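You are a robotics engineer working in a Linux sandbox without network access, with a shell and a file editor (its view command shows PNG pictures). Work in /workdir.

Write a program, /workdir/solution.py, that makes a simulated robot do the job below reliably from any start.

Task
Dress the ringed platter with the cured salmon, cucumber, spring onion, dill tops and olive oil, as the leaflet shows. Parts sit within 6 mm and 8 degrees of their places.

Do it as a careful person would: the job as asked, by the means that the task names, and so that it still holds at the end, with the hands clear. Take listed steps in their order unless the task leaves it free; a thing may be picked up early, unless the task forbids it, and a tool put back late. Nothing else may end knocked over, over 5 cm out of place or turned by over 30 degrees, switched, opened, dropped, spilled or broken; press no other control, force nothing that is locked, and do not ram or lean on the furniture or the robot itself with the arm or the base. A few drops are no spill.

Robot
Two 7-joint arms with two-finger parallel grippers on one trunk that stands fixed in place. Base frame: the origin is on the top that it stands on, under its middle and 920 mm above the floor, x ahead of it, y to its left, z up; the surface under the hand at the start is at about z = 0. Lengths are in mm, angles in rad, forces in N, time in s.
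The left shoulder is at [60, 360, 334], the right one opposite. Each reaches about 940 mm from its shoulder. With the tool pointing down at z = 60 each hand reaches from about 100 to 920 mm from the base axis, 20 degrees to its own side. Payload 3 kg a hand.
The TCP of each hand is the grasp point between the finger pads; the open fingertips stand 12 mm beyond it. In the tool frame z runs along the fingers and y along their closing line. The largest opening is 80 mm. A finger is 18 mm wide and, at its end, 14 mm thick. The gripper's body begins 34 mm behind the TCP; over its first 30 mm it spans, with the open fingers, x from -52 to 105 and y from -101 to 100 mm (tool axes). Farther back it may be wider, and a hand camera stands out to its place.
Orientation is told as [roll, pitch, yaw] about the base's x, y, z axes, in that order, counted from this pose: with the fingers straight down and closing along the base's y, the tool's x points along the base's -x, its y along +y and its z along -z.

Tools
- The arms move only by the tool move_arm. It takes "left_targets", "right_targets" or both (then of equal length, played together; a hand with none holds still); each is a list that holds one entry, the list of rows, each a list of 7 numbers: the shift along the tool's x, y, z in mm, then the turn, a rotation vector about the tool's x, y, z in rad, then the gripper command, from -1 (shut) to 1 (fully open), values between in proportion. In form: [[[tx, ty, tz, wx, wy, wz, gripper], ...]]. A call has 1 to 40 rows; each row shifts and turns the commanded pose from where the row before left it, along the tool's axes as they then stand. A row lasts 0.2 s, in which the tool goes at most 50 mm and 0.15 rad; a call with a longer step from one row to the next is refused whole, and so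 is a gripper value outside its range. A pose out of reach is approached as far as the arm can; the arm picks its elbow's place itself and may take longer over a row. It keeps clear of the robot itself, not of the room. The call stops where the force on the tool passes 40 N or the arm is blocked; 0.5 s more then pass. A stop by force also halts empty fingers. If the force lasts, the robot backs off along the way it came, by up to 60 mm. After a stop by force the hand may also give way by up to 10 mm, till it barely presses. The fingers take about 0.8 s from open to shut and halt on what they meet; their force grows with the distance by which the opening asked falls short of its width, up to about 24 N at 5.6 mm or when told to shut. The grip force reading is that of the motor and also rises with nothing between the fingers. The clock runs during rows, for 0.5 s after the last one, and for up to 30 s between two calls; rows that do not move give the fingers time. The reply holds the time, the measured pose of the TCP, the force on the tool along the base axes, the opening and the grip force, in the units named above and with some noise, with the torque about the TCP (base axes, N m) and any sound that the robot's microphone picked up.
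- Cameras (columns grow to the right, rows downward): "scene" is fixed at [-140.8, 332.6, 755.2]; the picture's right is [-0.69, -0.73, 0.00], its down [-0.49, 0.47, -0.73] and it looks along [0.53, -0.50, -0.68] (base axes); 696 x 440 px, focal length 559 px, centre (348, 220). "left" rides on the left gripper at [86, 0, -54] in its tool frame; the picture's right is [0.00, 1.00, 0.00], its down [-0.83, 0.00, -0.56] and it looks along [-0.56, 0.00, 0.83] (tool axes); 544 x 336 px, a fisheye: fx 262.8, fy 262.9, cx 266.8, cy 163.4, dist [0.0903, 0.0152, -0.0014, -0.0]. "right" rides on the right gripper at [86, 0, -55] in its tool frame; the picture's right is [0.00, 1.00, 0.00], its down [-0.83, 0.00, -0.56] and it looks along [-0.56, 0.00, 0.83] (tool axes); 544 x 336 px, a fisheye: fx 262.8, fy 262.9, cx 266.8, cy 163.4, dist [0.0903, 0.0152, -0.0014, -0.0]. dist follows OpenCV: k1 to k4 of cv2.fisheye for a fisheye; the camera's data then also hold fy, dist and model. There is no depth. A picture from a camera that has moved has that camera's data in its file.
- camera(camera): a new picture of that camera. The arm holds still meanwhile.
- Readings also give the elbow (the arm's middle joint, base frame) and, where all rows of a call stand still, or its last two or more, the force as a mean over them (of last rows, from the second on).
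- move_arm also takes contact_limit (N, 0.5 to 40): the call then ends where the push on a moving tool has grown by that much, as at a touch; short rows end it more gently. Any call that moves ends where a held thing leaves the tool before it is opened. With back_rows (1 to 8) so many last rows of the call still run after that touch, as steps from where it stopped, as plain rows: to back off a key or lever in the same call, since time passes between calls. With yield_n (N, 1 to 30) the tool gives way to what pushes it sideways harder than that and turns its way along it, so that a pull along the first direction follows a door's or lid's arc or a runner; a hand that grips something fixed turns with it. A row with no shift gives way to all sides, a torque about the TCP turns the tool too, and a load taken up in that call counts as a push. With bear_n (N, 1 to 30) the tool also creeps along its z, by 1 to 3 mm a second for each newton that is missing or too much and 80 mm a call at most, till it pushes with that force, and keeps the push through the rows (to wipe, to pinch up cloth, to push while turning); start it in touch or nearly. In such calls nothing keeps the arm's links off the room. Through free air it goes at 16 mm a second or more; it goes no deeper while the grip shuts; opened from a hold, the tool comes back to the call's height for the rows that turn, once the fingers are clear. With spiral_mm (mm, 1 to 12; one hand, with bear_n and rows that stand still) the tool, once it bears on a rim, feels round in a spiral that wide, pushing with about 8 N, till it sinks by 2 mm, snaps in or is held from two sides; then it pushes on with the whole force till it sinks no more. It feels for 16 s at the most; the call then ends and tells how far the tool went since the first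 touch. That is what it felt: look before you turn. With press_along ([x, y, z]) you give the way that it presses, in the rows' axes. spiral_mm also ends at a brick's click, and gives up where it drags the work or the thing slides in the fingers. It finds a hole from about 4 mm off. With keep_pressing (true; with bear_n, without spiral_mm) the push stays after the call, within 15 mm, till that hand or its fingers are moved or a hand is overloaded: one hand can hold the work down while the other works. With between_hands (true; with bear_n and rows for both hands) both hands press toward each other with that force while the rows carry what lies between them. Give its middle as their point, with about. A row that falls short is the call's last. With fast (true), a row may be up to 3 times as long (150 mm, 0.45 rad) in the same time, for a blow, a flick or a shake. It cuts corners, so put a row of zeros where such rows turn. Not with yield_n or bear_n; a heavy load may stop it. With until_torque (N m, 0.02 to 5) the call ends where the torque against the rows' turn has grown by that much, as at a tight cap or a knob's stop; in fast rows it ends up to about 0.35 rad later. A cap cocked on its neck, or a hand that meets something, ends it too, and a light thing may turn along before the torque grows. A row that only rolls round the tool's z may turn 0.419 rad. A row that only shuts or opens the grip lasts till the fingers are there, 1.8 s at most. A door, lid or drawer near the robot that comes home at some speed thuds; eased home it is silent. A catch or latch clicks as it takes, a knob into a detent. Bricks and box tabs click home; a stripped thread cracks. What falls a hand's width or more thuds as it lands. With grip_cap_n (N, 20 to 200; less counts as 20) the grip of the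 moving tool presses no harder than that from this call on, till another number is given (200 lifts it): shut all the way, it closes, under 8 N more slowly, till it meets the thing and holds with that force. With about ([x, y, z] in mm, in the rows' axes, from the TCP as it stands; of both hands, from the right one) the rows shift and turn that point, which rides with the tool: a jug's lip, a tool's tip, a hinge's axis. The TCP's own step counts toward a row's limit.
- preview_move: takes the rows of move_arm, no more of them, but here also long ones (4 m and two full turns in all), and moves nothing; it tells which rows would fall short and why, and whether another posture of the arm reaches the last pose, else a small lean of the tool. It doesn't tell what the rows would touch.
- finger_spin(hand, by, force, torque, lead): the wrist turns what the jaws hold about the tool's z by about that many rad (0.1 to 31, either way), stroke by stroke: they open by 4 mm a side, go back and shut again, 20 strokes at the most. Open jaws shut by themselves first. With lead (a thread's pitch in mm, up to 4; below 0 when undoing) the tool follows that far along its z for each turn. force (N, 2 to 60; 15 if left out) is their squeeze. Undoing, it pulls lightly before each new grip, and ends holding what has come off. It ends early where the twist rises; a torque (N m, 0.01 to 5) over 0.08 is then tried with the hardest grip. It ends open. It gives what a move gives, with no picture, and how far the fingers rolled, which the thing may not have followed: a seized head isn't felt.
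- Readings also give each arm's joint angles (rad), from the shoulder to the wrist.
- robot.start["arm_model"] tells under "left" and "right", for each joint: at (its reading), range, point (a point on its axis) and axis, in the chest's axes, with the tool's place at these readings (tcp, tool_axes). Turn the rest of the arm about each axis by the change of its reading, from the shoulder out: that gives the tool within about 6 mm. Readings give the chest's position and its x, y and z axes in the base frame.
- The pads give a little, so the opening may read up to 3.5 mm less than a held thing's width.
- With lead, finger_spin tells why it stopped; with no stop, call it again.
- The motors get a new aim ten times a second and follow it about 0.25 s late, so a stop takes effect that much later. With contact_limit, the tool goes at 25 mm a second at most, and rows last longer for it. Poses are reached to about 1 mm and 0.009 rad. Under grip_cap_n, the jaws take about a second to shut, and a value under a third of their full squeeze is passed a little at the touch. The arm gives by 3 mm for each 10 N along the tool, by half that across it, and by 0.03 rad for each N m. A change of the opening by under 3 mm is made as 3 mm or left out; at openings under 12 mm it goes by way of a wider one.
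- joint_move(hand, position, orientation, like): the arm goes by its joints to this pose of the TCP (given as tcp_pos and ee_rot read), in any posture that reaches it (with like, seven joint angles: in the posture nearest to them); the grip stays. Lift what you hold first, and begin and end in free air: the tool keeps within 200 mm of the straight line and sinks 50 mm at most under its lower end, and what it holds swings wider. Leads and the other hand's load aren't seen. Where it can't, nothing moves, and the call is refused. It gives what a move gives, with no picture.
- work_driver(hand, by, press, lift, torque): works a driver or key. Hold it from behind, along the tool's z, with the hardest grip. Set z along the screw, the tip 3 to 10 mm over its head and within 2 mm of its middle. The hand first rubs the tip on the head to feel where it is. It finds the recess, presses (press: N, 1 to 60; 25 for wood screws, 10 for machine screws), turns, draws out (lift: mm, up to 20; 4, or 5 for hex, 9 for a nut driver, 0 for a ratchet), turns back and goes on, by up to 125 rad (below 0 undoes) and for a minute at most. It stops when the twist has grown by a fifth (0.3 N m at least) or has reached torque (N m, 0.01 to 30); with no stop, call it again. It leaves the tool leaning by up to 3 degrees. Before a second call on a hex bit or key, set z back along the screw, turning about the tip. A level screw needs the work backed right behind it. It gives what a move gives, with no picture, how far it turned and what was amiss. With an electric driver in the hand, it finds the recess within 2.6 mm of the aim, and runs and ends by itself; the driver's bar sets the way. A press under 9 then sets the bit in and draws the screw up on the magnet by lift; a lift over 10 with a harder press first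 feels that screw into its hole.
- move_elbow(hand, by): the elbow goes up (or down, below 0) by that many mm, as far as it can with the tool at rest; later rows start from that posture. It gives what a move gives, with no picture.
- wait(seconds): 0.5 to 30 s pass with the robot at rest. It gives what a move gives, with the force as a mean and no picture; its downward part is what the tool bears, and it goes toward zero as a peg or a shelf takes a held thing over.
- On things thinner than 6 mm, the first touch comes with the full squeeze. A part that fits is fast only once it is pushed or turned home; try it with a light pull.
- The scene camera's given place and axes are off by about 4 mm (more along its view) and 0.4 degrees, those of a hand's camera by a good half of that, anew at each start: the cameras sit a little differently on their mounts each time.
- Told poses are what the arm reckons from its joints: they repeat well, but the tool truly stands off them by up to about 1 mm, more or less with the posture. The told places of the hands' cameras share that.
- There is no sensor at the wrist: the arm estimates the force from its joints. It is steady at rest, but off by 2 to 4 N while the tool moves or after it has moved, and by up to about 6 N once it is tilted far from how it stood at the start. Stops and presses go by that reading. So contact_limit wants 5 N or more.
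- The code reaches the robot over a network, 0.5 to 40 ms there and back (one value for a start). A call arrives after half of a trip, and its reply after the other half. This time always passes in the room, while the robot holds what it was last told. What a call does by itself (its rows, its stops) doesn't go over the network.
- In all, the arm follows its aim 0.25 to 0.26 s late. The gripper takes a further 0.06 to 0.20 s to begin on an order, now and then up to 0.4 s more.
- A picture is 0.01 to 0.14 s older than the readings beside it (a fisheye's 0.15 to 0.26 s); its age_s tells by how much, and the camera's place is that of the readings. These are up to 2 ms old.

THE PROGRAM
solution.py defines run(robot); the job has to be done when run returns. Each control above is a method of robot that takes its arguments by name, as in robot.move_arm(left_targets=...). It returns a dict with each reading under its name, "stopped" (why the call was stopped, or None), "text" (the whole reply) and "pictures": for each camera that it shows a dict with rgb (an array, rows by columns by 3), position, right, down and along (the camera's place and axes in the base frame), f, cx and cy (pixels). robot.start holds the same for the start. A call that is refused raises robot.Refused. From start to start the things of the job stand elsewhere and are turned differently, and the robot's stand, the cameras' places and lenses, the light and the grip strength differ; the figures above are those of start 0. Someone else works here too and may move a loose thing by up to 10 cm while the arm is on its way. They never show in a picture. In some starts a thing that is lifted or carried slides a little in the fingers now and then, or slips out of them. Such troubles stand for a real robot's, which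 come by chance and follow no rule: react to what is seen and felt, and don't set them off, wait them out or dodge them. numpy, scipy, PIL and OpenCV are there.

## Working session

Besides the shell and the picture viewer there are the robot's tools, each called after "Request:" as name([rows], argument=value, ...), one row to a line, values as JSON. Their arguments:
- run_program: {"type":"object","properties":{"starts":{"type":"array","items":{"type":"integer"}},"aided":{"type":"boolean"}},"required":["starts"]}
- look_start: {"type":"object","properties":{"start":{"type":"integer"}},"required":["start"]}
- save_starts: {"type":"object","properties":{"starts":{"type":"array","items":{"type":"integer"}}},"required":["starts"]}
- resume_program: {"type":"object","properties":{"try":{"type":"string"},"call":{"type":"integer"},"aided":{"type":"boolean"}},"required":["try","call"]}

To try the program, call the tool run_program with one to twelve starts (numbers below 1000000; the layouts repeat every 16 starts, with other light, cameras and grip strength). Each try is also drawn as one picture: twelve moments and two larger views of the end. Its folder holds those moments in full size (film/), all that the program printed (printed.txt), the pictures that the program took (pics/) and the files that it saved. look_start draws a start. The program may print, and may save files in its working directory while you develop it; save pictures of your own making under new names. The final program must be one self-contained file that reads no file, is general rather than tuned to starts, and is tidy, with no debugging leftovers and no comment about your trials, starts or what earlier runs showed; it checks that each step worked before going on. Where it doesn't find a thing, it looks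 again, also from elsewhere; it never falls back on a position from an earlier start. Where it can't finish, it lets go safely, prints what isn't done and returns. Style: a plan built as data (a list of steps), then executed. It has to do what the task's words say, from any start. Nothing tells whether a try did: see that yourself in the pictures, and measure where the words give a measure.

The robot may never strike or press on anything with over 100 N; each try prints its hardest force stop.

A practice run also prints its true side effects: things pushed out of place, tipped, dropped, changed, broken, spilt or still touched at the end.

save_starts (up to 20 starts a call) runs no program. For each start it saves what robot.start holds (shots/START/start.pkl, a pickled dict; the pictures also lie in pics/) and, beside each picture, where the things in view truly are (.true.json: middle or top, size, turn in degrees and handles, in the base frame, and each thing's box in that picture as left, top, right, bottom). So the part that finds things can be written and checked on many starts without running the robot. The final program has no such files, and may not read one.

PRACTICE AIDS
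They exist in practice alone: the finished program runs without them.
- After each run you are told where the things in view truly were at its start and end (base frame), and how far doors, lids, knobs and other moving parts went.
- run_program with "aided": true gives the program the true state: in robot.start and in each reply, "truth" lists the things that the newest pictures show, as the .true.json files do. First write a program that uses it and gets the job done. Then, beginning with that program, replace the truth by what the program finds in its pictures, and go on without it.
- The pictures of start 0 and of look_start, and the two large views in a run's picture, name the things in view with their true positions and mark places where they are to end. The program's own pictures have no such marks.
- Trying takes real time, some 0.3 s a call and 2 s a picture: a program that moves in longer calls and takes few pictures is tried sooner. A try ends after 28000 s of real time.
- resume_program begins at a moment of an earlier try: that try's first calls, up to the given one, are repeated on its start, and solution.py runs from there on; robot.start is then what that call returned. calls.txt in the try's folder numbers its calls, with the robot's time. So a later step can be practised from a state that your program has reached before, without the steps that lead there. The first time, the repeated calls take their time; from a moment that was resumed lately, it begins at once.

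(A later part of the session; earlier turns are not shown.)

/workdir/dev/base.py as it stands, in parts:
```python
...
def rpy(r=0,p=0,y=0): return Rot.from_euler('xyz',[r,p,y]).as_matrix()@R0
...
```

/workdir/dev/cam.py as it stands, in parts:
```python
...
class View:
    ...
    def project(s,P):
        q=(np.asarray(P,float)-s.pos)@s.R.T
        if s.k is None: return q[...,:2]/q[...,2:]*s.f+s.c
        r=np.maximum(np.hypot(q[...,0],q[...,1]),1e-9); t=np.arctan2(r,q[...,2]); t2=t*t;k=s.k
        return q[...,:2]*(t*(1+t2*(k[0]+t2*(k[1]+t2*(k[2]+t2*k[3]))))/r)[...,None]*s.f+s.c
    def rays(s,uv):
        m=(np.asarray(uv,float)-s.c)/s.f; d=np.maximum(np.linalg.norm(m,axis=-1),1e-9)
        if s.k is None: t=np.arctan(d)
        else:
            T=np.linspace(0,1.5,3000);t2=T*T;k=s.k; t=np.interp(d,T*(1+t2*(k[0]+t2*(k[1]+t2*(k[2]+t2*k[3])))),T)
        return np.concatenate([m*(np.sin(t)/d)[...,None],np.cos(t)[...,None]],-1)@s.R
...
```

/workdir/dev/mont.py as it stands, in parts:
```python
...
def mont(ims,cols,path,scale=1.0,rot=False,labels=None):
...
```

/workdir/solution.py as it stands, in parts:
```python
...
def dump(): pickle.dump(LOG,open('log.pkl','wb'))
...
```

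Request:
run_program(starts=[10], aided=true)

```text
start 10: the program ran to its end; ended at 159 s after 118 calls; force stops 1, the hardest at 40 N; side effects: none; picture: runs/006_start10/film.png
truly, at the start (base frame, mm): ringed platter middle [350.0, -120.0, 7.0], turned -90.0 degrees; cucumber cup middle [269.0, 145.0, 21.0], turned 144.0 degrees; salmon roll middle [500.0, -215.0, 15.0], turned -93.0 degrees; dill top middle [624.0, 143.0, 6.0], turned -67.0 degrees; cucumber ribbon curl middle [348.0, 132.0, 14.0], turned 114.0 degrees; spring onion brush middle [506.0, 143.0, 37.0], turned -88.0 degrees; salmon roll middle [354.0, -317.0, 23.0], turned 174.0 degrees; dill top middle [418.0, 125.0, 6.0], turned 13.0 degrees; cucumber ribbon curl middle [516.0, -99.0, 14.0], turned 142.0 degrees; spring onion brush middle [509.0, 79.0, 37.0], turned -88.0 degrees; salmon roll middle [490.0, -288.0, 15.0], turned -11.0 degrees; dill top middle [403.0, 64.0, 6.0], turned -83.0 degrees; cucumber ribbon curl middle [271.0, 55.0, 22.0], turned 34.0 degrees; spring onion brush middle [511.0, 15.0, 37.0], turned -88.0 degrees; olive oil dish middle [300.0, -395.0, 22.0], turned -122.0 degrees; leaflet middle [664.0, -140.0, 133.0], turned -90.0 degrees
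truly, at the end (base frame, mm): ringed platter middle [350.0, -120.0, 7.0], turned -90.0 degrees; cucumber cup middle [269.0, 145.0, 21.0], turned 144.0 degrees; salmon roll middle [501.0, -215.0, 15.0], turned -98.0 degrees; dill top middle [622.0, 145.0, 6.0], turned -66.0 degrees; cucumber ribbon curl middle [348.0, 132.0, 14.0], turned 114.0 degrees; spring onion brush middle [506.0, 143.0, 37.0], turned -88.0 degrees; salmon roll middle [355.0, -316.0, 23.0], turned 175.0 degrees; dill top middle [417.0, 123.0, 6.0], turned 14.0 degrees; cucumber ribbon curl middle [516.0, -99.0, 14.0], turned 142.0 degrees; spring onion brush middle [509.0, 79.0, 37.0], turned -88.0 degrees; cucumber cup middle [186.0, -146.0, 13.0], turned -37.0 degrees; salmon roll middle [490.0, -288.0, 15.0], turned -10.0 degrees; dill top middle [403.0, 64.0, 6.0], turned -82.0 degrees; cucumber ribbon curl middle [271.0, 55.0, 22.0], turned 34.0 degrees; spring onion brush middle [511.0, 15.0, 37.0], turned -88.0 degrees; olive oil dish middle [300.0, -395.0, 22.0], turned -122.0 degrees
, 72.0]
at [412.3 132.8  13.5] ask 2.5 gap 3.2 Fg 3.9 [-1.5, -0.4, 1.1] 
   TRUTH dill top [417.0, 123.0, 7.0] 14.0 78 [-22.0, 35.0] [30.0, 32.0, 72.0]
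at [413.1 132.8 130.3] ask 2.5 gap 3.2 Fg 4.6 [-2.1, -0.6, -0.7] 
   TRUTH dill top [418.0, 124.0, 123.0] 13.0 77 [95.0, 152.0] [30.0, 32.0, 72.0]
at [412.9 233.  180.2] ask 2.5 gap 3.2 Fg 4.6 [-2.8, 0.2, -0.2] 
   TRUTH dill top [414.0, 228.0, 169.0] 67.0 112 [136.0, 202.0] [30.0, 32.0, 72.0]
at [412.5 132.5 129.6] ask 2.5 gap 3.2 Fg 4.2 [-0.7, 0.8, 0.3] 
   TRUTH dill top [418.0, 123.0, 123.0] 14.0 78 [95.0, 151.0] [30.0, 32.0, 72.0]
at [412.4 132.8  15.1] ask 40 gap 40.2 Fg 0.0 [-2.4, 0.0, -0.2] 
   TRUTH dill top [417.0, 123.0, 6.0] 14.0 78 [-22.0, 34.0] [30.0, 32.0, 72.0]
== dill
at [384.1  53.3 130.3] ask 40 gap 40.2 Fg 0.2 [-1.3, 0.4, 0.6] 
   TRUTH dill top [403.0, 64.0, 6.0] -83.0 78 [-22.0, 34.0] [30.0, 32.0, 72.0]
at [383.6  53.4  15.9] ask 33 gap 33.2 Fg 0.0 [-2.1, -0.2, 1.0] 
   TRUTH dill top [403.0, 64.0, 6.0] -83.0 78 [-22.0, 34.0] [30.0, 32.0, 72.0]
at [383.6  53.4  15.9] ask 30 gap 29.8 Fg 7.1 [-2.0, -0.1, 1.2] 
   TRUTH dill top [404.0, 64.0, 6.0] -83.0 78 [-22.0, 34.0] [30.0, 32.0, 72.0]
at [383.4  53.1 129.8] ask 30 gap 29.8 Fg 6.6 [-2.8, -1.0, -0.1] 
   TRUTH dill top [403.0, 64.0, 120.0] -82.0 78 [93.0, 148.0] [30.0, 32.0, 72.0]
at [383.1 153.4 180.2] ask 30 gap 29.8 Fg 6.3 [-1.9, -0.9, -0.2] 
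   TRUTH dill top [395.0, 160.0, 159.0] -115.0 43 [119.0, 200.0] [30.0, 32.0, 72.0]
at [383.7  52.8 130. ] ask 30 gap 29.8 Fg 6.8 [-0.8, 1.1, 1.2] 
   TRUTH dill top [404.0, 64.0, 121.0] -83.0 78 [93.0, 149.0] [30.0, 32.0, 72.0]
at [383.4  53.1  18.1] ask 40 gap 39.8 Fg 0.0 [-2.1, -0.8, 0.5] 
   TRUTH dill top [403.0, 64.0, 6.0] -82.0 78 [-22.0, 34.0] [30.0, 32.0, 72.0]
at [383.6  52.8 130. ] ask 20 gap 19.8 Fg 0.0 [-1.1, 0.6, -0.9] 
1.0999999999999943
at [383.6  52.8 129.9] ask 11 gap 10.8 Fg 0.1 [-1.0, 0.5, -0.9] 
0.9000000000000057
at [383.6  52.8 129.9] ask 8 gap 7.8 Fg 0.1 [-1.0, 0.6, -1.0] 
1.299999999999983
at [383.6  52.8 129.9] ask 7 gap 7.8 Fg 0.1 [-1.1, 0.4, -0.9] 
0.700000000000017
at [383.6  52.8 129.9] ask 6 gap 7.8 Fg 0.0 [-1.1, 0.5, -0.9] 
0.6999999999999886
at [383.6  52.8 129.8] ask 5 gap 5.5 Fg 0.1 [-1.1, 0.4, -1.1] 
1.1999999999999886
at [383.6  52.8 129.9] ask 4 gap 5.5 Fg 0.0 [-1.0, 0.6, -0.9] 
0.700000000000017
at [383.6  52.8 129.8] ask 3 gap 2.5 Fg 0.0 [-1.1, 0.5, -0.9] 
1.1999999999999886
at [383.6  52.8 129.7] ask 0 gap 0.0 Fg 28.9 [-1.0, 0.5, -0.9] 
1.200000000000017
```

```bash
cd /workdir; sed 's/  */ /g; s/\.0\b//g' runs/006_start10/printed.txt | cut -c1-200 | head -92
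```

```text
== salmon
at [ 500.1 -214.9 130. ] ask 40 gap 40 Fg 0.1 [0.1, -1.6, 0.1] 
 TRUTH salmon roll [500, -215, 15] -93 0 [0, 30] [29, 28, 30]
at [ 500.2 -214.9 28. ] ask 25 gap 26 Fg 4.3 [1.3, -1, 0.8] 
at [ 499.9 -215.2 129.9] ask 25 gap 26 Fg 2.7 [0.2, -0.6, 0.1] 
 TRUTH salmon roll [500, -215, 117] -93 0 [102, 132] [29, 28, 30]
at [ 499.8 -115.2 130.6] ask 25 gap 26 Fg 3.3 [1.8, 0.4, 1.1] 
at [ 500.4 -215.2 130.5] ask 25 gap 25.8 Fg 3.6 [0, -1.2, 0.5] 
at [ 500.5 -214.7 130.2] ask 25 gap 25.8 Fg 3.5 [-0.4, -0.9, 1.1] 
 TRUTH salmon roll [501, -215, 117] -98 0 [102, 132] [29, 28, 30]
at [ 500.2 -214.9 28.8] ask 40 gap 39.8 Fg 0.1 [-0.3, -0.1, 1.3] 
 TRUTH salmon roll [501, -215, 15] -98 0 [0, 30] [29, 28, 30]
== salmon
at [ 490.3 -288.8 130. ] ask 40 gap 39.8 Fg 0.1 [-0.4, -0.6, 1.2] 
 TRUTH salmon roll [490, -288, 15] -11 0 [0, 30] [29, 28, 30]
at [ 490.1 -287.7 28. ] ask 23 gap 24.5 Fg 6.2 [1.4, -0.2, 2] 
at [ 489.9 -287.5 130.3] ask 23 gap 24.5 Fg 6.1 [0.1, -1.5, 0.7] 
 TRUTH salmon roll [490, -288, 118] -10 0 [103, 133] [29, 28, 30]
at [ 489.9 -187.4 130.9] ask 23 gap 24.5 Fg 6 [1.1, 0.5, 0.5] 
at [ 490. -287.8 129.9] ask 23 gap 24.5 Fg 6.2 [1.4, -1.2, -0.2] 
at [ 490.1 -287.7 129.9] ask 23 gap 24.5 Fg 6.2 [0.1, 0.2, 1.5] 
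 TRUTH salmon roll [490, -288, 117] -10 0 [102, 132] [29, 28, 30]
at [ 490.4 -287.8 28.5] ask 40 gap 40.5 Fg 0 [1, -1.5, 2.1] 
 TRUTH salmon roll [490, -288, 15] -10 0 [0, 30] [29, 28, 30]
== salmon
at [ 353.7 -317. 130.1] ask 40 gap 40.5 Fg 0.1 [0.9, -0.1, 1.1] 
 TRUTH salmon roll [354, -317, 23] 174 0 [8, 38] [29, 28, 30]
at [ 354. -316.5 36.2] ask 21 gap 23 Fg 9.4 [-0.3, -1.5, 0.9] 
at [ 353.8 -316.9 129.8] ask 21 gap 23 Fg 10.1 [-0.6, -0.9, 1.7] 
 TRUTH salmon roll [354, -317, 116] 175 0 [101, 131] [29, 28, 30]
at [ 353.9 -216. 130.1] ask 21 gap 23 Fg 10.1 [0.8, -0.1, 1.8] 
at [ 354.2 -317. 130.3] ask 21 gap 23 Fg 10.4 [0.8, -0.1, 1] 
at [ 354.1 -316.7 130.1] ask 21 gap 23 Fg 9.6 [0.3, 0.5, 1.1] 
 TRUTH salmon roll [354, -316, 117] 175 0 [102, 132] [29, 28, 30]
at [ 354.1 -316.5 36.5] ask 40 gap 40 Fg 0 [-0.7, -0.6, 0.6] 
 TRUTH salmon roll [355, -316, 23] 175 0 [8, 38] [29, 28, 30]
== dill
at [630.8 149.4 129.9] ask 40 gap 40 Fg 0 [-2.2, 1.4, 1.4] 
 TRUTH dill top [624, 143, 6] -67 78 [-22, 34] [30, 32, 72]
at [631.1 149.5 13.2] ask 14 gap 14 Fg 0 [-1.4, -0.5, 1.6] 
 TRUTH dill top [624, 143, 6] -67 78 [-22, 34] [30, 32, 72]
at [631.1 149.5 13.2] ask 4 gap 4 Fg 0 [-1.3, -0.5, 1.7] 
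 TRUTH dill top [623, 144, 6] -67 78 [-22, 34] [30, 32, 72]
at [631.2 150.3 130.6] ask 4 gap 4 Fg 0.1 [-1.6, 0.3, -0.2] 
 TRUTH dill top [622, 144, 6] -66 78 [-22, 34] [30, 32, 72]
at [631. 249.2 180.7] ask 4 gap 4 Fg 0.1 [-2.6, -0.5, 0.5] 
 TRUTH dill top [622, 144, 6] -66 78 [-22, 34] [30, 32, 72]
at [630.9 150.7 129.9] ask 4 gap 4 Fg 0.1 [-1.1, 0.4, -0.3] 
 TRUTH dill top [622, 144, 6] -66 78 [-22, 34] [30, 32, 72]
at [631.4 150.6 22.4] ask None gap 4 Fg 0.1 [-1.7, 1, 1.7] stopped in row 5 (left hand): the force on the tool passed its limit at 40 N (the readings
at [631.3 150.6 22.3] ask 40 gap 40 Fg 0.1 [-1.7, 0.8, 1.3] 
 TRUTH dill top [622, 145, 6] -66 78 [-22, 34] [30, 32, 72]
== dill
at [412.7 132.7 129.9] ask 40 gap 40 Fg 0 [-0.6, 0.2, 0.4] 
 TRUTH dill top [418, 125, 6] 13 78 [-22, 34] [30, 32, 72]
at [412.3 132.8 13.5] ask 14 gap 14 Fg 0.1 [-1.6, -0.5, 1] 
 TRUTH dill top [418, 125, 6] 13 78 [-22, 34] [30, 32, 72]
at [412.3 132.8 13.5] ask 2.5 gap 3.2 Fg 3.9 [-1.5, -0.4, 1.1] 
 TRUTH dill top [417, 123, 7] 14 78 [-22, 35] [30, 32, 72]
at [413.1 132.8 130.3] ask 2.5 gap 3.2 Fg 4.6 [-2.1, -0.6, -0.7] 
 TRUTH dill top [418, 124, 123] 13 77 [95, 152] [30, 32, 72]
at [412.9 233. 180.2] ask 2.5 gap 3.2 Fg 4.6 [-2.8, 0.2, -0.2] 
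 TRUTH dill top [414, 228, 169] 67 112 [136, 202] [30, 32, 72]
at [412.5 132.5 129.6] ask 2.5 gap 3.2 Fg 4.2 [-0.7, 0.8, 0.3] 
 TRUTH dill top [418, 123, 123] 14 78 [95, 151] [30, 32, 72]
at [412.4 132.8 15.1] ask 40 gap 40.2 Fg 0 [-2.4, 0, -0.2] 
 TRUTH dill top [417, 123, 6] 14 78 [-22, 34] [30, 32, 72]
== dill
at [384.1 53.3 130.3] ask 40 gap 40.2 Fg 0.2 [-1.3, 0.4, 0.6] 
 TRUTH dill top [403, 64, 6] -83 78 [-22, 34] [30, 32, 72]
at [383.6 53.4 15.9] ask 33 gap 33.2 Fg 0 [-2.1, -0.2, 1] 
 TRUTH dill top [403, 64, 6] -83 78 [-22, 34] [30, 32, 72]
at [383.6 53.4 15.9] ask 30 gap 29.8 Fg 7.1 [-2, -0.1, 1.2] 
 TRUTH dill top [404, 64, 6] -83 78 [-22, 34] [30, 32, 72]
at [383.4 53.1 129.8] ask 30 gap 29.8 Fg 6.6 [-2.8, -1, -0.1] 
 TRUTH dill top [403, 64, 120] -82 78 [93, 148] [30, 32, 72]
at [383.1 153.4 180.2] ask 30 gap 29.8 Fg 6.3 [-1.9, -0.9, -0.2] 
 TRUTH dill top [395, 160, 159] -115 43 [119, 200] [30, 32, 72]
at [383.7 52.8 130. ] ask 30 gap 29.8 Fg 6.8 [-0.8, 1.1, 1.2] 
 TRUTH dill top [404, 64, 121] -83 78 [93, 149] [30, 32, 72]
at [383.4 53.1 18.1] ask 40 gap 39.8 Fg 0 [-2.1, -0.8, 0.5] 
 TRUTH dill top [403, 64, 6] -82 78 [-22, 34] [30, 32, 72]
at [383.6 52.8 130. ] ask 20 gap 19.8 Fg 0 [-1.1, 0.6, -0.9] 
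1.0999999999999943
at [383.6 52.8 129.9] ask 11 gap 10.8 Fg 0.1 [-1, 0.5, -0.9] 
0.9000000000000057
at [383.6 52.8 129.9] ask 8 gap 7.8 Fg 0.1 [-1, 0.6, -1] 
1.299999999999983
at [383.6 52.8 129.9] ask 7 gap 7.8 Fg 0.1 [-1.1, 0.4, -0.9] 
0.700000000000017
at [383.6 52.8 129.9] ask 6 gap 7.8 Fg 0 [-1.1, 0.5, -0.9] 
0.6999999999999886
```

```bash
cd /workdir/dev; cat > kin1.py <<'E'
import numpy as np
from scipy.spatial.transform import Rotation as Rot
ZERO=np.array([0,0,0,0,0,np.pi,0])
# link, from, to, radius ; upright arm, relative to the shoulder
CAPS=[(1,(0,0,-200),(0,0,-150),57),(1,(0,0,-150),(0,-70,0),57),(1,(0,-80,0),(0,0,0),57),
(2,(0,0,0),(0,80,0),57),(2,(0,70,0),(0,0,150),57),(2,(0,0,150),(0,0,200),57),
(3,(0,0,200),(0,0,245),57),(3,(0,0,245),(82,60,316),55),
(4,(82,0,316),(82,-62,316),54),(4,(82,-60,316),(0,0,395),55),
(5,(0,0,400),(0,0,480),57),(5,(0,30,500),(0,85,600),36),(5,(0,85,600),(0,90,680),36),(5,(0,80,700),(0,0,700),50),
(6,(0,0,700),(88,0,700),48),(6,(88,0,738),(88,0,670),46),(7,(88,0,670),(88,0,620),45)]
class Chain:
    def __init__(s,m,chest):
        s.axis=np.array(m['axis']);s.axis/=np.linalg.norm(s.axis,axis=1)[:,None]; s.point=np.array(m['point'])+chest
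        s.tcp=np.array(m['tcp'])+chest; s.tool=Rot.from_matrix(np.array(m['tool_axes']).T).as_matrix(); s.at=np.array(m['at']); s.lo,s.hi=np.array(m['range']).T
        R,t=s.links(ZERO[None]);R=R[0];t=t[0]
        s.axis=np.einsum('kij,kj->ki',R[:7],s.axis);s.point=np.einsum('kij,kj->ki',R[:7],s.point)+t[:7];s.tcp=R[7]@s.tcp+t[7];s.tool=R[7]@s.tool;s.at=ZERO
        B=[(l,*(s.point[0]+np.add(a,np.subtract(b,a)*f)),r) for l,a,b,r in CAPS for f in np.linspace(0,1,2+int(np.linalg.norm(np.subtract(b,a))/40))]
        B=np.array(B);s.bl=B[:,0].astype(int);s.bp=B[:,1:4];s.br=B[:,4]
    def links(s,q):
        n=len(q);R=np.empty((n,8,3,3));t=np.zeros((n,8,3));R[:,0]=np.eye(3)
        for i in range(7):
            K=np.cross(np.eye(3),s.axis[i]);a=(q[:,i]-s.at[i])[:,None,None]
            S=np.eye(3)+np.sin(a)*K+(1-np.cos(a))*(K@K)
            R[:,i+1]=R[:,i]@S;t[:,i+1]=t[:,i]+(R[:,i]-R[:,i+1])@s.point[i]
        return R,t
    def balls(s,q):
        R,t=s.links(q);return np.einsum('nkij,kj->nki',R[:,s.bl],s.bp)+t[:,s.bl]
E
python3 -c "
import pickle;from mont import *;from cam import *;from kin1 import *;from base import rpy
o=[]
for s in (7,14,8,15):
    d=pickle.load(open(f'../shots/{s}/start.pkl','rb'));v=View(d['pictures']['scene']);im=v.rgb.copy()
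    for side in ('left','right'):
        c=Chain(d['arm_model'][side],np.array(d['chest position']));P=c.balls(np.array([d[side+'_joint angles']]))[0]
        M=np.zeros(im.shape[:2],np.uint8);D=np.random.randn(300,3);D/=np.linalg.norm(D,axis=1)[:,None]
        for p,r in zip(P,c.br):
            if (p-v.pos)@v.R[2]>70: cv2.fillConvexPoly(M,cv2.convexHull(v.project(p+D*r).astype(np.int32)),1)
        cv2.drawContours(im,cv2.findContours(M,1,1)[0],-1,(255,0,0) if side=='left' else (0,255,255))
        R=rpy(*d[side+'_ee_rot']);p=np.array(d[side+'_tcp_pos'])
        for z in (-34,-64):
            cv2.polylines(im,[v.project(np.array([[x,y,z] for x,y in ((-52,-101),(-52,100),(105,100),(105,-101))])@R.T+p).astype(np.int32)],1,(255,0,255))
        cv2.polylines(im,[v.project(np.array([[x,y,-34] for x,y in ((-22,-101),(-22,100),(22,100),(22,-101))])@R.T+p).astype(np.int32)],1,(0,255,0))
        b=c.point[0]*[1,1,0]
        cv2.polylines(im,[v.project(np.array([[x,y,0] for x,y in ((-154,-95),(-154,95),(72,95),(72,-95))])+b).astype(np.int32)],1,(0,255,0))
    o.append(im)
mont(o,2,'../v/a.png',1.25)
"
```

```text
(no output)
```

View /workdir/v/a.png

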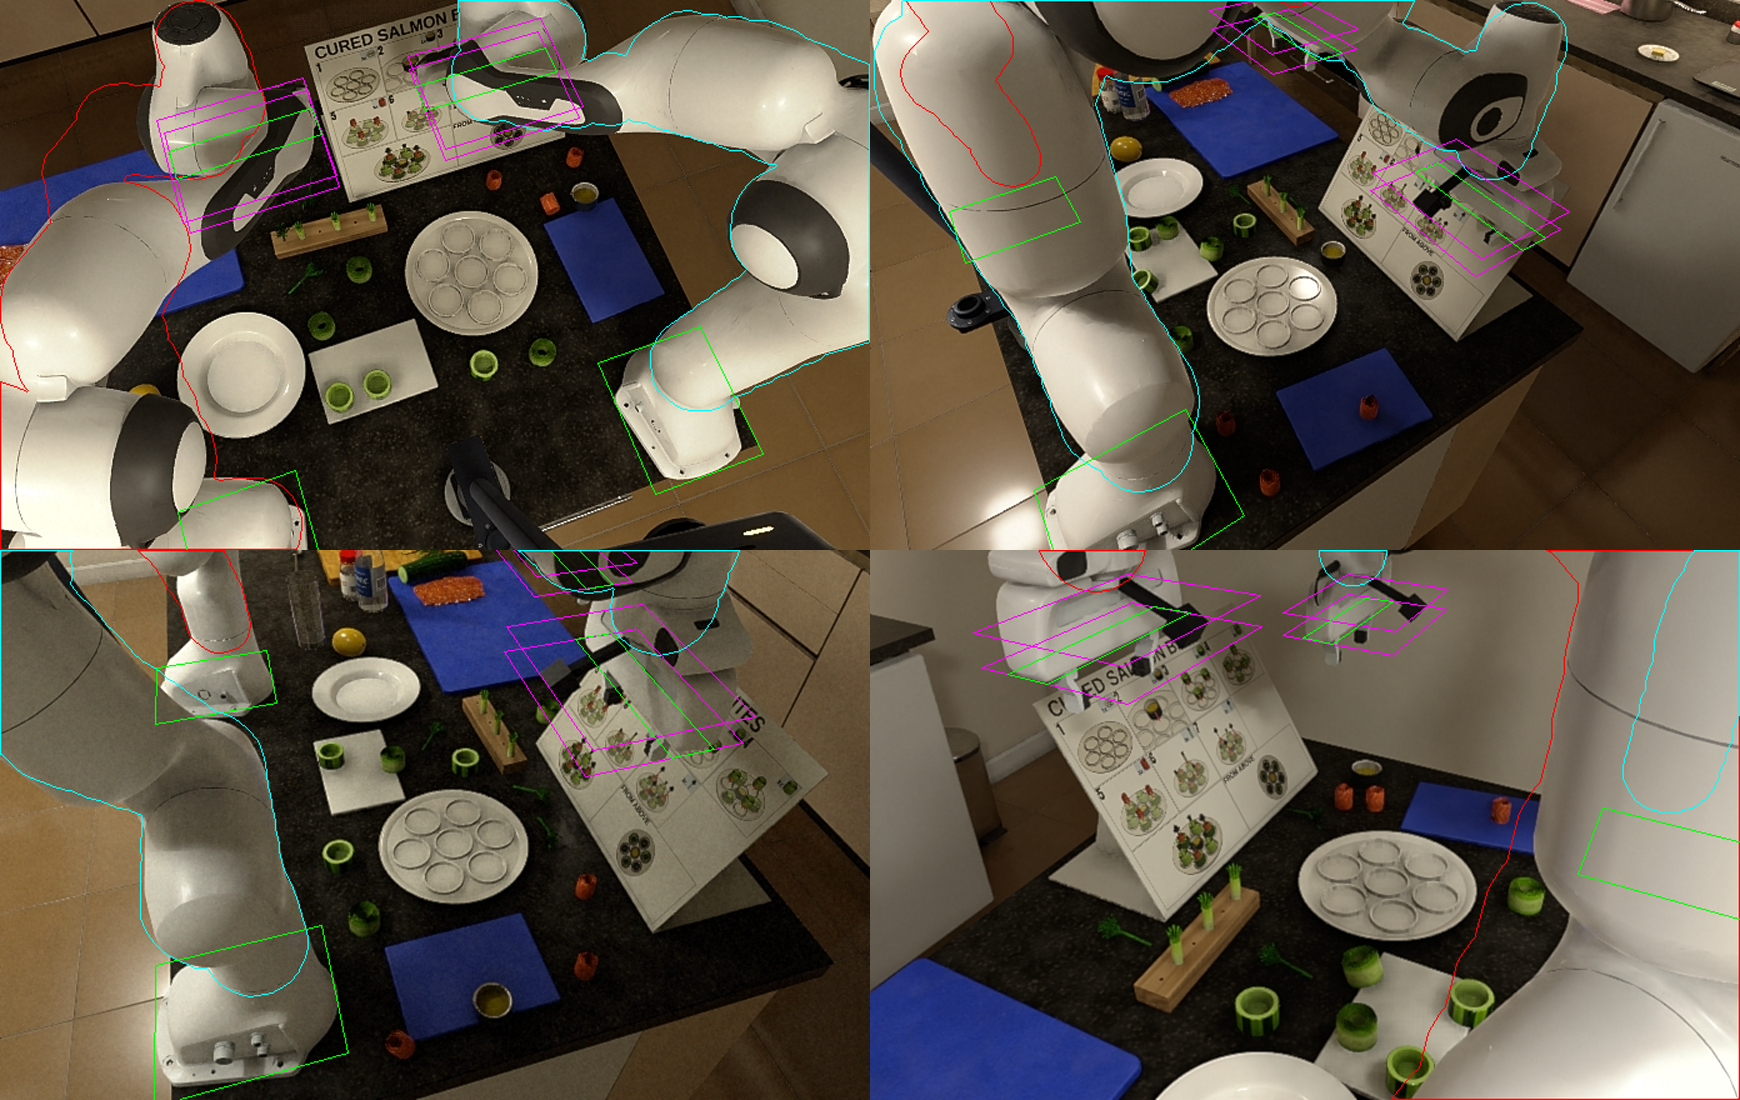

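```bash
cd /workdir/dev; mkdir -p src; cat > src/00_head.py <<'E'
"""Dress the ringed platter as its leaflet shows.

The hand cameras map the counter and measure each part; a model of the arms and of the counter
chooses the hand, the grasp and the way. Lengths are in mm, angles in rad, poses are 4 x 4
matrices in the base frame.
"""
from collections import namedtuple
from dataclasses import dataclass, field, replace

import cv2
import numpy as np
from scipy import ndimage
from scipy.optimize import least_squares
from scipy.spatial.transform import Rotation

UP = np.array([0.0, 0.0, 1.0])
DOWNWARD = np.diag([-1.0, 1.0, -1.0])
DEG = np.pi / 180
E
cat > src/10_geom.py <<'E'
# ---------------------------------------------------------------- geometry


def norm(v):
    return np.linalg.norm(v, axis=-1)


def unit(v):
    v = np.asarray(v, float)
    return v / np.maximum(norm(v), 1e-9)[..., None]


def angle_between(a, b):
    return np.arccos(np.clip(np.sum(unit(a) * unit(b), axis=-1), -1, 1))


def heading(angle):
    angle = np.asarray(angle, float)
    return np.stack([np.cos(angle), np.sin(angle), np.zeros_like(angle)], -1)


def turn(axis, angle):
    """Rotation matrices about one unit axis, for an angle or an array of angles."""
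    k = np.cross(np.eye(3), axis)
    angle = np.asarray(angle, float)[..., None, None]
    return np.eye(3) + np.sin(angle) * k + (1 - np.cos(angle)) * (k @ k)


def swing(a, b):
    """The least rotation that takes direction a to direction b."""
    axis = np.cross(a, b)
    if norm(axis) < 1e-6:
        axis = np.cross(a, np.eye(3)[np.argmin(np.abs(a))])
    return turn(unit(axis), angle_between(a, b))


def pose(position=(0, 0, 0), rotation=np.eye(3)):
    position, rotation = np.asarray(position, float), np.asarray(rotation, float)
    result = np.zeros(np.broadcast_shapes(position.shape[:-1], rotation.shape[:-2]) + (4, 4))
    result[..., :3, :3], result[..., :3, 3], result[..., 3, 3] = rotation, position, 1
    return result


def inverse(frames):
    back = np.swapaxes(frames[..., :3, :3], -1, -2)
    return pose(-(back @ frames[..., :3, 3:])[..., 0], back)


def shifted(frames, by):
    return pose(frames[..., :3, 3] + by, frames[..., :3, :3])


def carried(frames, points):
    """Points (n, 3), given in a frame or in each of many, as points of the base frame."""
    return points @ np.swapaxes(frames[..., :3, :3], -1, -2) + frames[..., None, :3, 3]


def rotation_vector(matrix):
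    return Rotation.from_matrix(matrix).as_rotvec()


def rotation_matrix(vector):
    return Rotation.from_rotvec(vector).as_matrix()


def beads(capsules):
    """Balls (x, y, z, radius) that fill capsules given as (from, to, radius)."""
    rows = []
    for a, b, radius in capsules:
        count = 2 + int(norm(np.subtract(b, a)) / max(0.7 * radius, 4))
        rows += [(*point, radius) for point in np.linspace(a, b, count)]
    return np.array(rows)


def prism_distance(sideways, upward):
    """Signed distance from a prism, from the signed distances across it and along it."""
    outside = np.hypot(np.maximum(sideways, 0), np.maximum(upward, 0))
    return outside + np.minimum(np.maximum(sideways, upward), 0)


def ball_gap(a, radii_a, b, radii_b):
    """The least gap between two sets of balls; a holds one set for each posture."""
    square = (a * a).sum(-1)[..., None] + (b * b).sum(-1)[..., None, :]
    square = square - 2 * a @ np.swapaxes(b, -1, -2)
    return ((np.sqrt(np.maximum(square, 0)) - radii_b).min(-1) - radii_a).min(-1)
E
cat > src/20_chain.py <<'E'
# ---------------------------------------------------------------- the robot's body

STRETCHED = np.array([0, 0, 0, 0, 0, np.pi, 0])

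# Capsules of each link of the right arm, stretched upward, measured from its shoulder.
LINK_CAPSULES = [
    [((0, 0, -334), (0, 0, -260), 72), ((-95, 40, -334), (-95, -40, -334), 60),
     ((-45, 38, -300), (-45, -38, -300), 55)],
    [((0, 0, -220), (0, 0, -150), 58), ((0, 0, -150), (0, -70, 0), 57),
     ((0, -82, 0), (0, 0, 0), 58)],
    [((0, 0, 0), (0, 82, 0), 58), ((0, 70, 0), (0, 0, 150), 57)],
    [((0, 0, 190), (0, 0, 245), 57), ((0, 0, 245), (82, 60, 316), 56)],
    [((82, 0, 316), (82, -62, 316), 55), ((82, -60, 316), (0, 0, 395), 55)],
    [((0, 0, 400), (0, 0, 480), 57), ((0, 30, 510), (0, 85, 600), 38),
     ((0, 85, 600), (0, 90, 680), 38), ((0, 80, 700), (0, 0, 700), 50)],
    [((0, 0, 700), (88, 0, 700), 48), ((88, 0, 738), (88, 0, 670), 46)],
    [((88, 0, 660), (88, 0, 620), 45)],
]
# Capsules of the right hand in its tool frame: body, wrist handle, camera and its bracket.
HAND_CAPSULES = [
    ((0, -78, -56), (0, 78, -56), 26), ((0, -78, -84), (0, 78, -84), 28),
    ((0, -25, -122), (0, -62, -122), 27), ((88, -6, -58), (88, 6, -58), 19),
    ((30, 0, -100), (76, 0, -68), 14),
]
CABLE_CAPSULES = [((-34, -60, -52), (-34, 60, -52), 18), ((-34, -60, -88), (-34, 60, -88), 18)]
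# Sections of a finger: z in the tool frame, half its width, its thickness.
FINGER_SECTIONS = [(12, 9, 14), (5, 9, 15), (-3, 9, 16), (-11, 10, 22), (-20, 10, 27),
                   (-30, 10, 28)]
MAST = beads([((-10, 0, 0), (-10, 0, 1100), 55), ((10, 0, 90), (55, 0, 90), 38)])


def finger_points(gap):
    return np.array([(x * half, side * (gap / 2 + y * thick), z)
                     for z, half, thick in FINGER_SECTIONS for side in (-1, 1)
                     for x in (-1, 0, 1) for y in (0, 0.5, 1)])


class Chain:
    """Kinematics and bulk of one arm. Methods take many postures or poses at once."""

    def __init__(self, model, chest):
        self.low, self.high = np.array(model["range"]).T
        self.axes, self.points = unit(model["axis"]), np.array(model["point"]) + chest
        self.rest = np.array(model["at"])
        axes = Rotation.from_matrix(np.array(model["tool_axes"]).T).as_matrix()
        links = self.links(STRETCHED)
        self.axes = (links[:7, :3, :3] @ self.axes[..., None])[..., 0].round()
        self.points = carried(links[:7], self.points[:, None])[:, 0]
        self.tool = links[7] @ pose(np.array(model["tcp"]) + chest, axes)
        self.rest = STRETCHED
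        self.signs = self.axes.sum(1)
        self.shoulder = self.points[0]
        mirror = np.array([1, -np.sign(self.shoulder[1]), 1, 1])
        groups = [beads(group) * mirror + [*self.shoulder, 0] for group in LINK_CAPSULES]
        self.hand = beads(HAND_CAPSULES + CABLE_CAPSULES) * mirror
        fingers = [((0, -42, -8), (0, 42, -8), 20)]
        hand = beads(HAND_CAPSULES + CABLE_CAPSULES + fingers) * mirror
        groups.append(np.c_[carried(self.tool, hand[:, :3]), hand[:, 3]])
        self.groups = groups
        self.owner = np.concatenate([[k] * len(group) for k, group in enumerate(groups)])
        self.radii = np.concatenate(groups)[:, 3]

    def joint(self, k, angle):
        rotation = turn(self.axes[k], angle - self.rest[k])
        return pose(self.points[k] - rotation @ self.points[k], rotation)

    def links(self, q):
        frames = [np.broadcast_to(np.eye(4), q.shape[:-1] + (4, 4))]
        for k in range(7):
            frames.append(frames[-1] @ self.joint(k, q[..., k]))
        return np.stack(frames, -3)

    def tool_pose(self, q):
        return self.links(q)[..., 7, :, :] @ self.tool

    def balls(self, q):
        links = self.links(q)
        return np.concatenate([carried(links[..., min(k, 7), :, :], group[:, :3])
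                               for k, group in enumerate(self.groups)], -2)

    def leeway(self, q):
        """How far the joint nearest to an end of its range is from it."""
        return np.minimum(q - self.low, self.high - q).min(-1)

    def own_gap(self, balls):
        """The least gap between links of this arm that can meet."""
        gaps = []
        for near, far in ((self.owner <= 2, self.owner >= 5), (self.owner == 5, self.owner == 8)):
            gaps.append(ball_gap(balls[..., near, :], self.radii[near],
                                 balls[..., far, :], self.radii[far]))
        return np.minimum(gaps[0], gaps[1] + 15)

    def postures(self, targets):
        """All postures that reach each target, for a range of the last joint's angle.

        Returns the postures and, for each, the number of its target.
        """
        shoulder, elbow, wrist = self.shoulder, self.points[3], self.points[4]
        q7 = np.linspace(self.low[6] + 0.1, self.high[6] - 0.1, 72)
        link6 = targets[:, None] @ inverse(self.tool) @ inverse(self.joint(6, q7))
        seen = carried(inverse(link6), shoulder[None])[..., 0, :] - wrist
        upper, lower = shoulder - elbow, wrist - elbow
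        cosine = (upper @ upper + lower @ lower - norm(seen) ** 2) / (2 * norm(upper) * norm(lower))
        q4 = 2 * np.pi - angle_between(upper, lower) - np.arccos(np.clip(cosine, -1, 1))
        wanted = carried(self.joint(3, -q4), shoulder[None])[..., 0, :] - wrist
        ratio = wanted[..., 2] / np.maximum(np.hypot(seen[..., 0], seen[..., 2]), 1e-9)
        reached = (np.abs(cosine) < 0.985) & (np.abs(ratio) < 1)
        found = []
        for bend in (-1, 1):
            a6 = bend * np.arccos(np.clip(ratio, -1, 1)) - np.arctan2(seen[..., 0], seen[..., 2])
            r6 = turn(self.axes[5], a6)
            bent = (r6 @ seen[..., None])[..., 0]
            a5 = np.arctan2(wanted[..., 1], wanted[..., 0]) - np.arctan2(bent[..., 1], bent[..., 0])
            r = link6[..., :3, :3] @ np.swapaxes(turn(self.axes[3], q4) @ turn(UP, a5) @ r6, -1, -2)
            for way in (-1, 1):
                found.append(np.stack([
                    self.signs[0] * np.arctan2(way * r[..., 1, 2], way * r[..., 0, 2]),
                    way * np.arccos(np.clip(r[..., 2, 2], -1, 1)),
                    self.signs[2] * np.arctan2(way * r[..., 2, 1], -way * r[..., 2, 0]),
                    q4, self.signs[4] * a5, a6 + np.pi, q7 + 0 * q4], -1))
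        middle = (self.low + self.high) / 2
        q = (np.stack(found, 2) - middle + np.pi) % (2 * np.pi) - np.pi + middle
        valid = reached[..., None] & (self.leeway(q) > 0.04)
        return q[valid], np.nonzero(valid)[0]

    def follow(self, q, shift, steps):
        """The postures on a straight move of the tool, by the least motion of the joints.

        Returns them as (n, steps + 1, 7), and whether each move stays within reach.
        """
        start = self.tool_pose(q)
        track, good = [q], np.ones(len(q), bool)
        for k in range(1, steps + 1):
            aim = shifted(start, shift * k / steps)
            for _ in range(3):
                links = self.links(q)
                tool = links[:, 7] @ self.tool
                axes = (links[:, :7, :3, :3] @ self.axes[..., None])[..., 0]
                arms = tool[:, None, :3, 3] - carried(links[:, :7], self.points[:, None])[:, :, 0]
                columns = np.concatenate([np.cross(axes, arms) / 1000, axes], -1)
                twist = np.cross(tool[:, :3, :3], aim[:, :3, :3], axis=1).sum(-1) / 2
                error = np.concatenate([(aim - tool)[:, :3, 3] / 1000, twist], -1)
                square = np.swapaxes(columns, 1, 2) @ columns + 1e-5 * np.eye(6)
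                q = q + (columns @ np.linalg.solve(square, error[..., None]))[..., 0]
            rate = np.abs(q - track[-1]).max(-1) * steps / np.maximum(norm(shift), 1)
            good &= (norm(error) < 1e-3) & (self.leeway(q) > 0.04) & (rate < 0.014)
            track.append(q)
        return np.stack(track, 1), good
E
cat > mk.sh <<'E'
#!/bin/bash
# usage: mk.sh out file...   joins the source parts
out=$1; shift
python3 - "$out" "$@" <<'P'
import sys
open(sys.argv[1],'w').write('\n\n'.join(open(f).read().rstrip('\n')+'\n' for f in sys.argv[2:]))
P
E
chmod +x mk.sh; ./mk.sh lib.py src/*.py; python3 -c "
from lib import *;import pickle,time;from cam import View
d=pickle.load(open('../shots/3/start.pkl','rb'))
for side in ('left','right'):
    c=Chain(d['arm_model'][side],np.array(d['chest position']));print(c.signs,len(c.radii),c.tool.round(2)[:3,3])
    T=pose([[400,0,100],[186,-335,25]],DOWNWARD);t=time.time();q,i=c.postures(T);print(len(q),np.bincount(i),np.abs(c.tool_pose(q)-T[i]).max((0,1)),time.time()-t)
    t=time.time();g=c.own_gap(c.balls(q));print(g.max(),time.time()-t);t=time.time();tr,ok=c.follow(q,UP*80,4);print(ok.mean(),time.time()-t)
A=np.zeros((3,3));b=np.zeros(3)
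for s,uv in ((14,(80,250)),(10,(45,322)),(9,(108,186))):
    v=View(pickle.load(open(f'../shots/{s}/start.pkl','rb'))['pictures']['scene']);r=v.rays(uv);M=np.eye(3)-np.outer(r,r);A+=M;b+=M@v.pos;print(v.pos-r*v.pos[1]/r[1])
for s,uv in ((0,(425,385)),(0,(470,425)),(0,(690,185)),(11,(400,400)),(11,(530,425)),(11,(690,275)),(7,(372,352)),(6,(395,428))):
    v=View(pickle.load(open(f'../shots/{s}/start.pkl','rb'))['pictures']['scene']);r=v.rays(uv);print(s,v.pos-r*v.pos[1]/r[1])
"
```

```text
[-1.  1. -1.  1. -1.  1.  1.] 138 [147.98 359.92 826.89]
60 [38 22] [1.48298198e-15 1.77660825e-15 2.03116398e-15 7.69075268e-02] 0.0015347003936767578
62.32490025355514 0.008381843566894531
1.0 0.007760047912597656
[ 1.  1.  1.  1.  1.  1. -1.] 138 [ 147.93 -360.14  827.01]
42 [38  4] [1.74013337e-15 1.69888366e-15 1.40939156e-15 7.15317153e-02] 0.0012629032135009766
62.380653055916454 0.0021440982818603516
0.9047619047619048 0.006039142608642578
[-84.52556115   0.         109.67330907]
[-93.10763133   0.          84.76280013]
[-85.66532966   0.         104.73367701]
0 [ 68.3121987    0.         116.45049501]
0 [ -3.72665454   0.         113.61689879]
0 [-91.69948436   0.         539.9751931 ]
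11 [ 5.35576042e+01 -2.84217094e-14  1.51281442e+02]
11 [-86.40031155   0.         367.08433936]
11 [-103.47702953    0.          608.29420849]
7 [ 74.50567496   0.         103.26338788]
6 [ 53.23199742   0.         189.41631726]
```

```bash
cd /workdir/dev; python3 - <<'E'
s=open('src/20_chain.py').read()
s=s.replace("MAST = beads([((-10, 0, 0), (-10, 0, 1100), 55), ((10, 0, 90), (55, 0, 90), 38)])","MAST = beads([((-85, 0, 0), (-95, 0, 1000), 48), ((-60, 0, 120), (40, 0, 120), 52),\n              ((0, 0, 0), (0, 0, 60), 60)])")
open('src/20_chain.py','w').write(s)
E
cat > x_cal.py <<'E'
import re,pickle,time
def run(robot):
    rng=np.random.default_rng(1); S=robot.start
    C={s:Chain(S['arm_model'][s],np.array(S['chest position'])) for s in ('left','right')}
    Q={s:np.array(S[s+'_joint angles']) for s in C}; oth={'left':'right','right':'left'}
    def gap(s,q):
        c=C[s];o=C[oth[s]];b=c.balls(q);m=c.owner>=3
        low=(b[:,m,2]-c.radii[m]-np.clip(b[:,m,0]-520,0,200)*1.4).min(-1)-60
        return np.minimum.reduce([c.own_gap(b),ball_gap(b,c.radii,o.balls(Q[oth[s]]),o.radii),ball_gap(b,c.radii,MAST[:,:3],MAST[:,3]),low])
    T0=[0]
    def jm(s,q):
        T=C[s].tool_pose(q);t=time.time()
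        try: d=robot.joint_move(hand=s,position=T[:3,3].tolist(),orientation=Rotation.from_matrix(T[:3,:3]@DOWNWARD).as_euler('xyz').tolist(),like=q.tolist())
        except robot.Refused as e: print('REF',s,Q[s].round(2),q.round(2),e); return False
        q2=np.array(d[s+'_joint angles']);print(s,'dq %.2f qerr %.3f'%(np.abs(q-Q[s]).max(),np.abs(q2-q).max()),'perr',(d[s+'_tcp_pos']-T[:3,3]).round(1),'fk',(C[s].tool_pose(q2)[:3,3]-d[s+'_tcp_pos']).round(1),'dt %.1f real %.1f'%(d['time']-T0[0],time.time()-t),d['stopped'],[l for l in d['text'].split('\n') if not l.startswith(('left_','right_','right joints','left joints','chest','time'))]);T0[0]=d['time'];Q[s]=q2;return True
    D=[]
    def probe(s,n):
        for k in range(n):
            for _ in range(300):
                a=rng.uniform(-1.2,1.2);p=np.array([60,-360,0])+heading(a)*rng.uniform(150,260)+UP*rng.uniform(120,170)
                T=pose(p,turn(heading(rng.uniform(0,6.3)),rng.uniform(0,.6))@turn(UP,rng.uniform(0,6.3))@DOWNWARD)
                q,_=C[s].postures(T[None])
                if not len(q): continue
                q=q[(gap(s,q)>30)&(C[s].leeway(q)>.15)]
                if not len(q): continue
                q=q[np.argmin(norm(q-Q[s]))]
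                if gap(s,np.linspace(Q[s],q,40)).min()>25: break
            else: continue
            if not jm(s,q): continue
            for j in range(9):
                v=(np.array([60,-360,0])+heading(a+rng.uniform(-.5,.5))*rng.uniform(40,110)+UP*rng.uniform(-40,130))-p
                if j<3: v=(np.array([60,-360,0])-p)*[1,1,0]*rng.uniform(.2,.6)-UP*(p[2]-10)
                txt=robot.preview_move(**{s+'_targets':[[[*(T[:3,:3].T@v).tolist(),0,0,0,1]]]})['text']
                D.append((s,Q[s].copy(),Q[oth[s]].copy(),v,txt))
    jm('left',np.array([-.6,-.3,-.3,2.1,-.1,1.3,0]))
    probe('right',16)
    for _ in range(100):
        q=np.array([0,-.3,0,2.3,0,1.1,0])+rng.normal(0,.4,7)
        if gap('right',np.linspace(Q['right'],q,40)).min()>25 and C['right'].leeway(q)>.1: jm('right',q);break
    jm('right',np.array([0,-.3,0,2.3,0,1.1,0]))
    jm('right',np.array([0,-.3,-1.4,2.1,-.3,1.1,0]))
    jm('left',np.array([.8,0,0,2.1,0,1.1,0]))
    probe('left',12)
    pickle.dump((S['arm_model'],D),open('cal.pkl','wb'))
E
./mk.sh ../solution.py src/*.py x_cal.py
```

```text
(no output)
```

Request:
run_program(starts=[0], aided=true)

```text
start 0: the program ran to its end; ended at 107 s after 276 calls; force stops 0; side effects: none; picture: runs/007_start0/film.png
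truly, at the start (base frame, mm): ringed platter middle [350.0, -220.0, 7.0], turned -90.0 degrees; cucumber cup middle [212.0, 59.0, 21.0], turned -90.0 degrees; salmon roll middle [254.0, -463.0, 23.0], turned -114.0 degrees; dill top middle [574.0, 72.0, 6.0], turned 127.0 degrees; cucumber ribbon curl middle [411.0, 10.0, 14.0], turned 14.0 degrees; spring onion brush middle [495.0, 38.0, 37.0], turned -90.0 degrees; cucumber cup middle [322.0, -66.0, 17.0], turned -176.0 degrees; salmon roll middle [186.0, -335.0, 14.0], turned 8.0 degrees; dill top middle [501.0, -139.0, 6.0], turned 79.0 degrees; cucumber ribbon curl middle [193.0, -112.0, 19.0], turned 158.0 degrees; spring onion brush middle [495.0, -26.0, 37.0], turned -90.0 degrees; cucumber cup middle [181.0, -247.0, 13.0], turned 95.0 degrees; salmon roll middle [469.0, -391.0, 15.0], turned 18.0 degrees; dill top middle [493.0, -328.0, 6.0], turned 35.0 degrees; cucumber ribbon curl middle [345.0, -1.0, 14.0], turned 5.0 degrees; spring onion brush middle [495.0, -90.0, 37.0], turned -90.0 degrees
truly, at the end (base frame, mm): ringed platter middle [350.0, -220.0, 7.0], turned -90.0 degrees; cucumber cup middle [212.0, 59.0, 21.0], turned -90.0 degrees; salmon roll middle [254.0, -463.0, 23.0], turned -114.0 degrees; dill top middle [574.0, 72.0, 6.0], turned 127.0 degrees; cucumber ribbon curl middle [411.0, 10.0, 14.0], turned 14.0 degrees; spring onion brush middle [495.0, 38.0, 37.0], turned -90.0 degrees; cucumber cup middle [322.0, -66.0, 17.0], turned -176.0 degrees; salmon roll middle [186.0, -335.0, 14.0], turned 8.0 degrees; dill top middle [501.0, -139.0, 6.0], turned 79.0 degrees; cucumber ribbon curl middle [193.0, -112.0, 19.0], turned 158.0 degrees; spring onion brush middle [495.0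, -26.0, 37.0], turned -90.0 degrees; cucumber cup middle [181.0, -247.0, 13.0], turned 95.0 degrees; salmon roll middle [469.0, -391.0, 15.0], turned 18.0 degrees; dill top middle [493.0, -328.0, 6.0], turned 35.0 degrees; cucumber ribbon curl middle [345.0, -1.0, 14.0], turned 5.0 degrees; spring onion brush middle [495.0, -90.0, 37.0], turned -90.0 degrees
0.  -0.1  0.3] dt 2.9 real 1.7 None []
right dq 0.33 qerr 0.092 perr [ 0.3  0.4 -0.1] fk [ 0.1 -0.3 -0.2] dt 1.3 real 0.7 None []
right dq 2.11 qerr 0.010 perr [-0.4  0.2  0.2] fk [-0.8  0.2 -0.2] dt 4.1 real 2.4 None []
right dq 3.40 qerr 0.054 perr [0.  0.3 0. ] fk [-0.5  0.7 -0. ] dt 5.3 real 3.2 None []
right dq 3.05 qerr 0.059 perr [-0.4 -0.4 -0.2] fk [ 0.5 -0.   0.5] dt 4.9 real 3.0 None []
right dq 2.69 qerr 0.103 perr [ 0.1 -0.2 -0.2] fk [ 0.  -0.1 -0.1] dt 5.0 real 3.1 None []
REF right [-2.37 -1.28  1.42  2.88  1.    1.79  0.15] [-0.88 -0.24  1.65  2.77  2.67 -0.42 -2.46] it found no way there; nothing moved
right dq 2.69 qerr 0.026 perr [-0.8  0.3  0. ] fk [ 0.   0.2 -0.2] dt 4.7 real 2.8 None []
right dq 1.91 qerr 0.124 perr [-0.7  0.2  0. ] fk [0.1 0.1 0. ] dt 3.3 real 1.8 None []
right dq 1.02 qerr 0.073 perr [0.2 0.5 0.3] fk [-0.3  0.1  0.1] dt 2.5 real 1.6 None []
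right dq 1.12 qerr 0.101 perr [-0.  -0.6 -0.3] fk [-0.4 -0.1  0.1] dt 2.6 real 1.6 None []
right dq 0.96 qerr 0.042 perr [-0.1 -0.1  0.6] fk [ 0.5  0.5 -0.4] dt 2.1 real 1.1 None []
right dq 2.34 qerr 0.014 perr [0.  0.1 0. ] fk [-0.3 -0.5 -0.5] dt 4.5 real 2.7 None []
right dq 0.45 qerr 0.007 perr [ 0.3  0.3 -0.4] fk [-0.1  0.3 -0.1] dt 1.5 real 1.0 None []
right dq 1.40 qerr 0.024 perr [-0.2  0.4  0.5] fk [ 0.5 -0.  -0.2] dt 2.9 real 1.9 None []
left dq 1.39 qerr 0.105 perr [ 0.6  1.  -0.1] fk [-0.6 -0.6  0.1] dt 3.7 real 2.3 None []
left dq 3.39 qerr 0.046 perr [0.2 0.5 0.3] fk [ 0.1  0.  -0.5] dt 5.2 real 3.3 None []
left dq 1.07 qerr 0.006 perr [-0.   0.2  0.1] fk [-0.5 -0.1 -0.5] dt 3.0 real 1.8 None []
left dq 1.01 qerr 0.012 perr [0.1 0.2 0. ] fk [0.4 0.1 0.2] dt 2.2 real 1.3 None []
left dq 2.02 qerr 0.021 perr [ 0.  -0.7  0.5] fk [-0.5 -0.   0.2] dt 3.6 real 2.2 None []
left dq 1.86 qerr 0.025 perr [-0.1  0.1 -0.6] fk [ 0.6 -0.2 -0. ] dt 3.3 real 2.0 None []
left dq 1.56 qerr 0.030 perr [ 0.2 -0.1 -0.2] fk [0.7 0.4 0. ] dt 2.9 real 1.7 None []
left dq 1.64 qerr 0.024 perr [0.  0.3 0.2] fk [ 0.1  0.4 -0.2] dt 3.0 real 1.8 None []
left dq 1.23 qerr 0.025 perr [ 0.1 -0.1  0.2] fk [-0.3 -0.   0.2] dt 2.4 real 1.4 None []
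left dq 1.04 qerr 0.054 perr [-0.7 -0.7 -0.7] fk [ 0.1 -0.1  0.1] dt 2.5 real 1.5 None []
left dq 2.58 qerr 0.027 perr [ 0.1 -0.4  0.1] fk [-0.2  0.2 -0.8] dt 4.2 real 2.5 None []
left dq 1.09 qerr 0.025 perr [-0.1 -0.2 -0.4] fk [-0.2  0.1  0. ] dt 2.3 real 1.3 None []
left dq 1.00 qerr 0.011 perr [-0.4 -0.1 -0.2] fk [-0.6  0.7 -0.6] dt 2.2 real 1.3 None []
```

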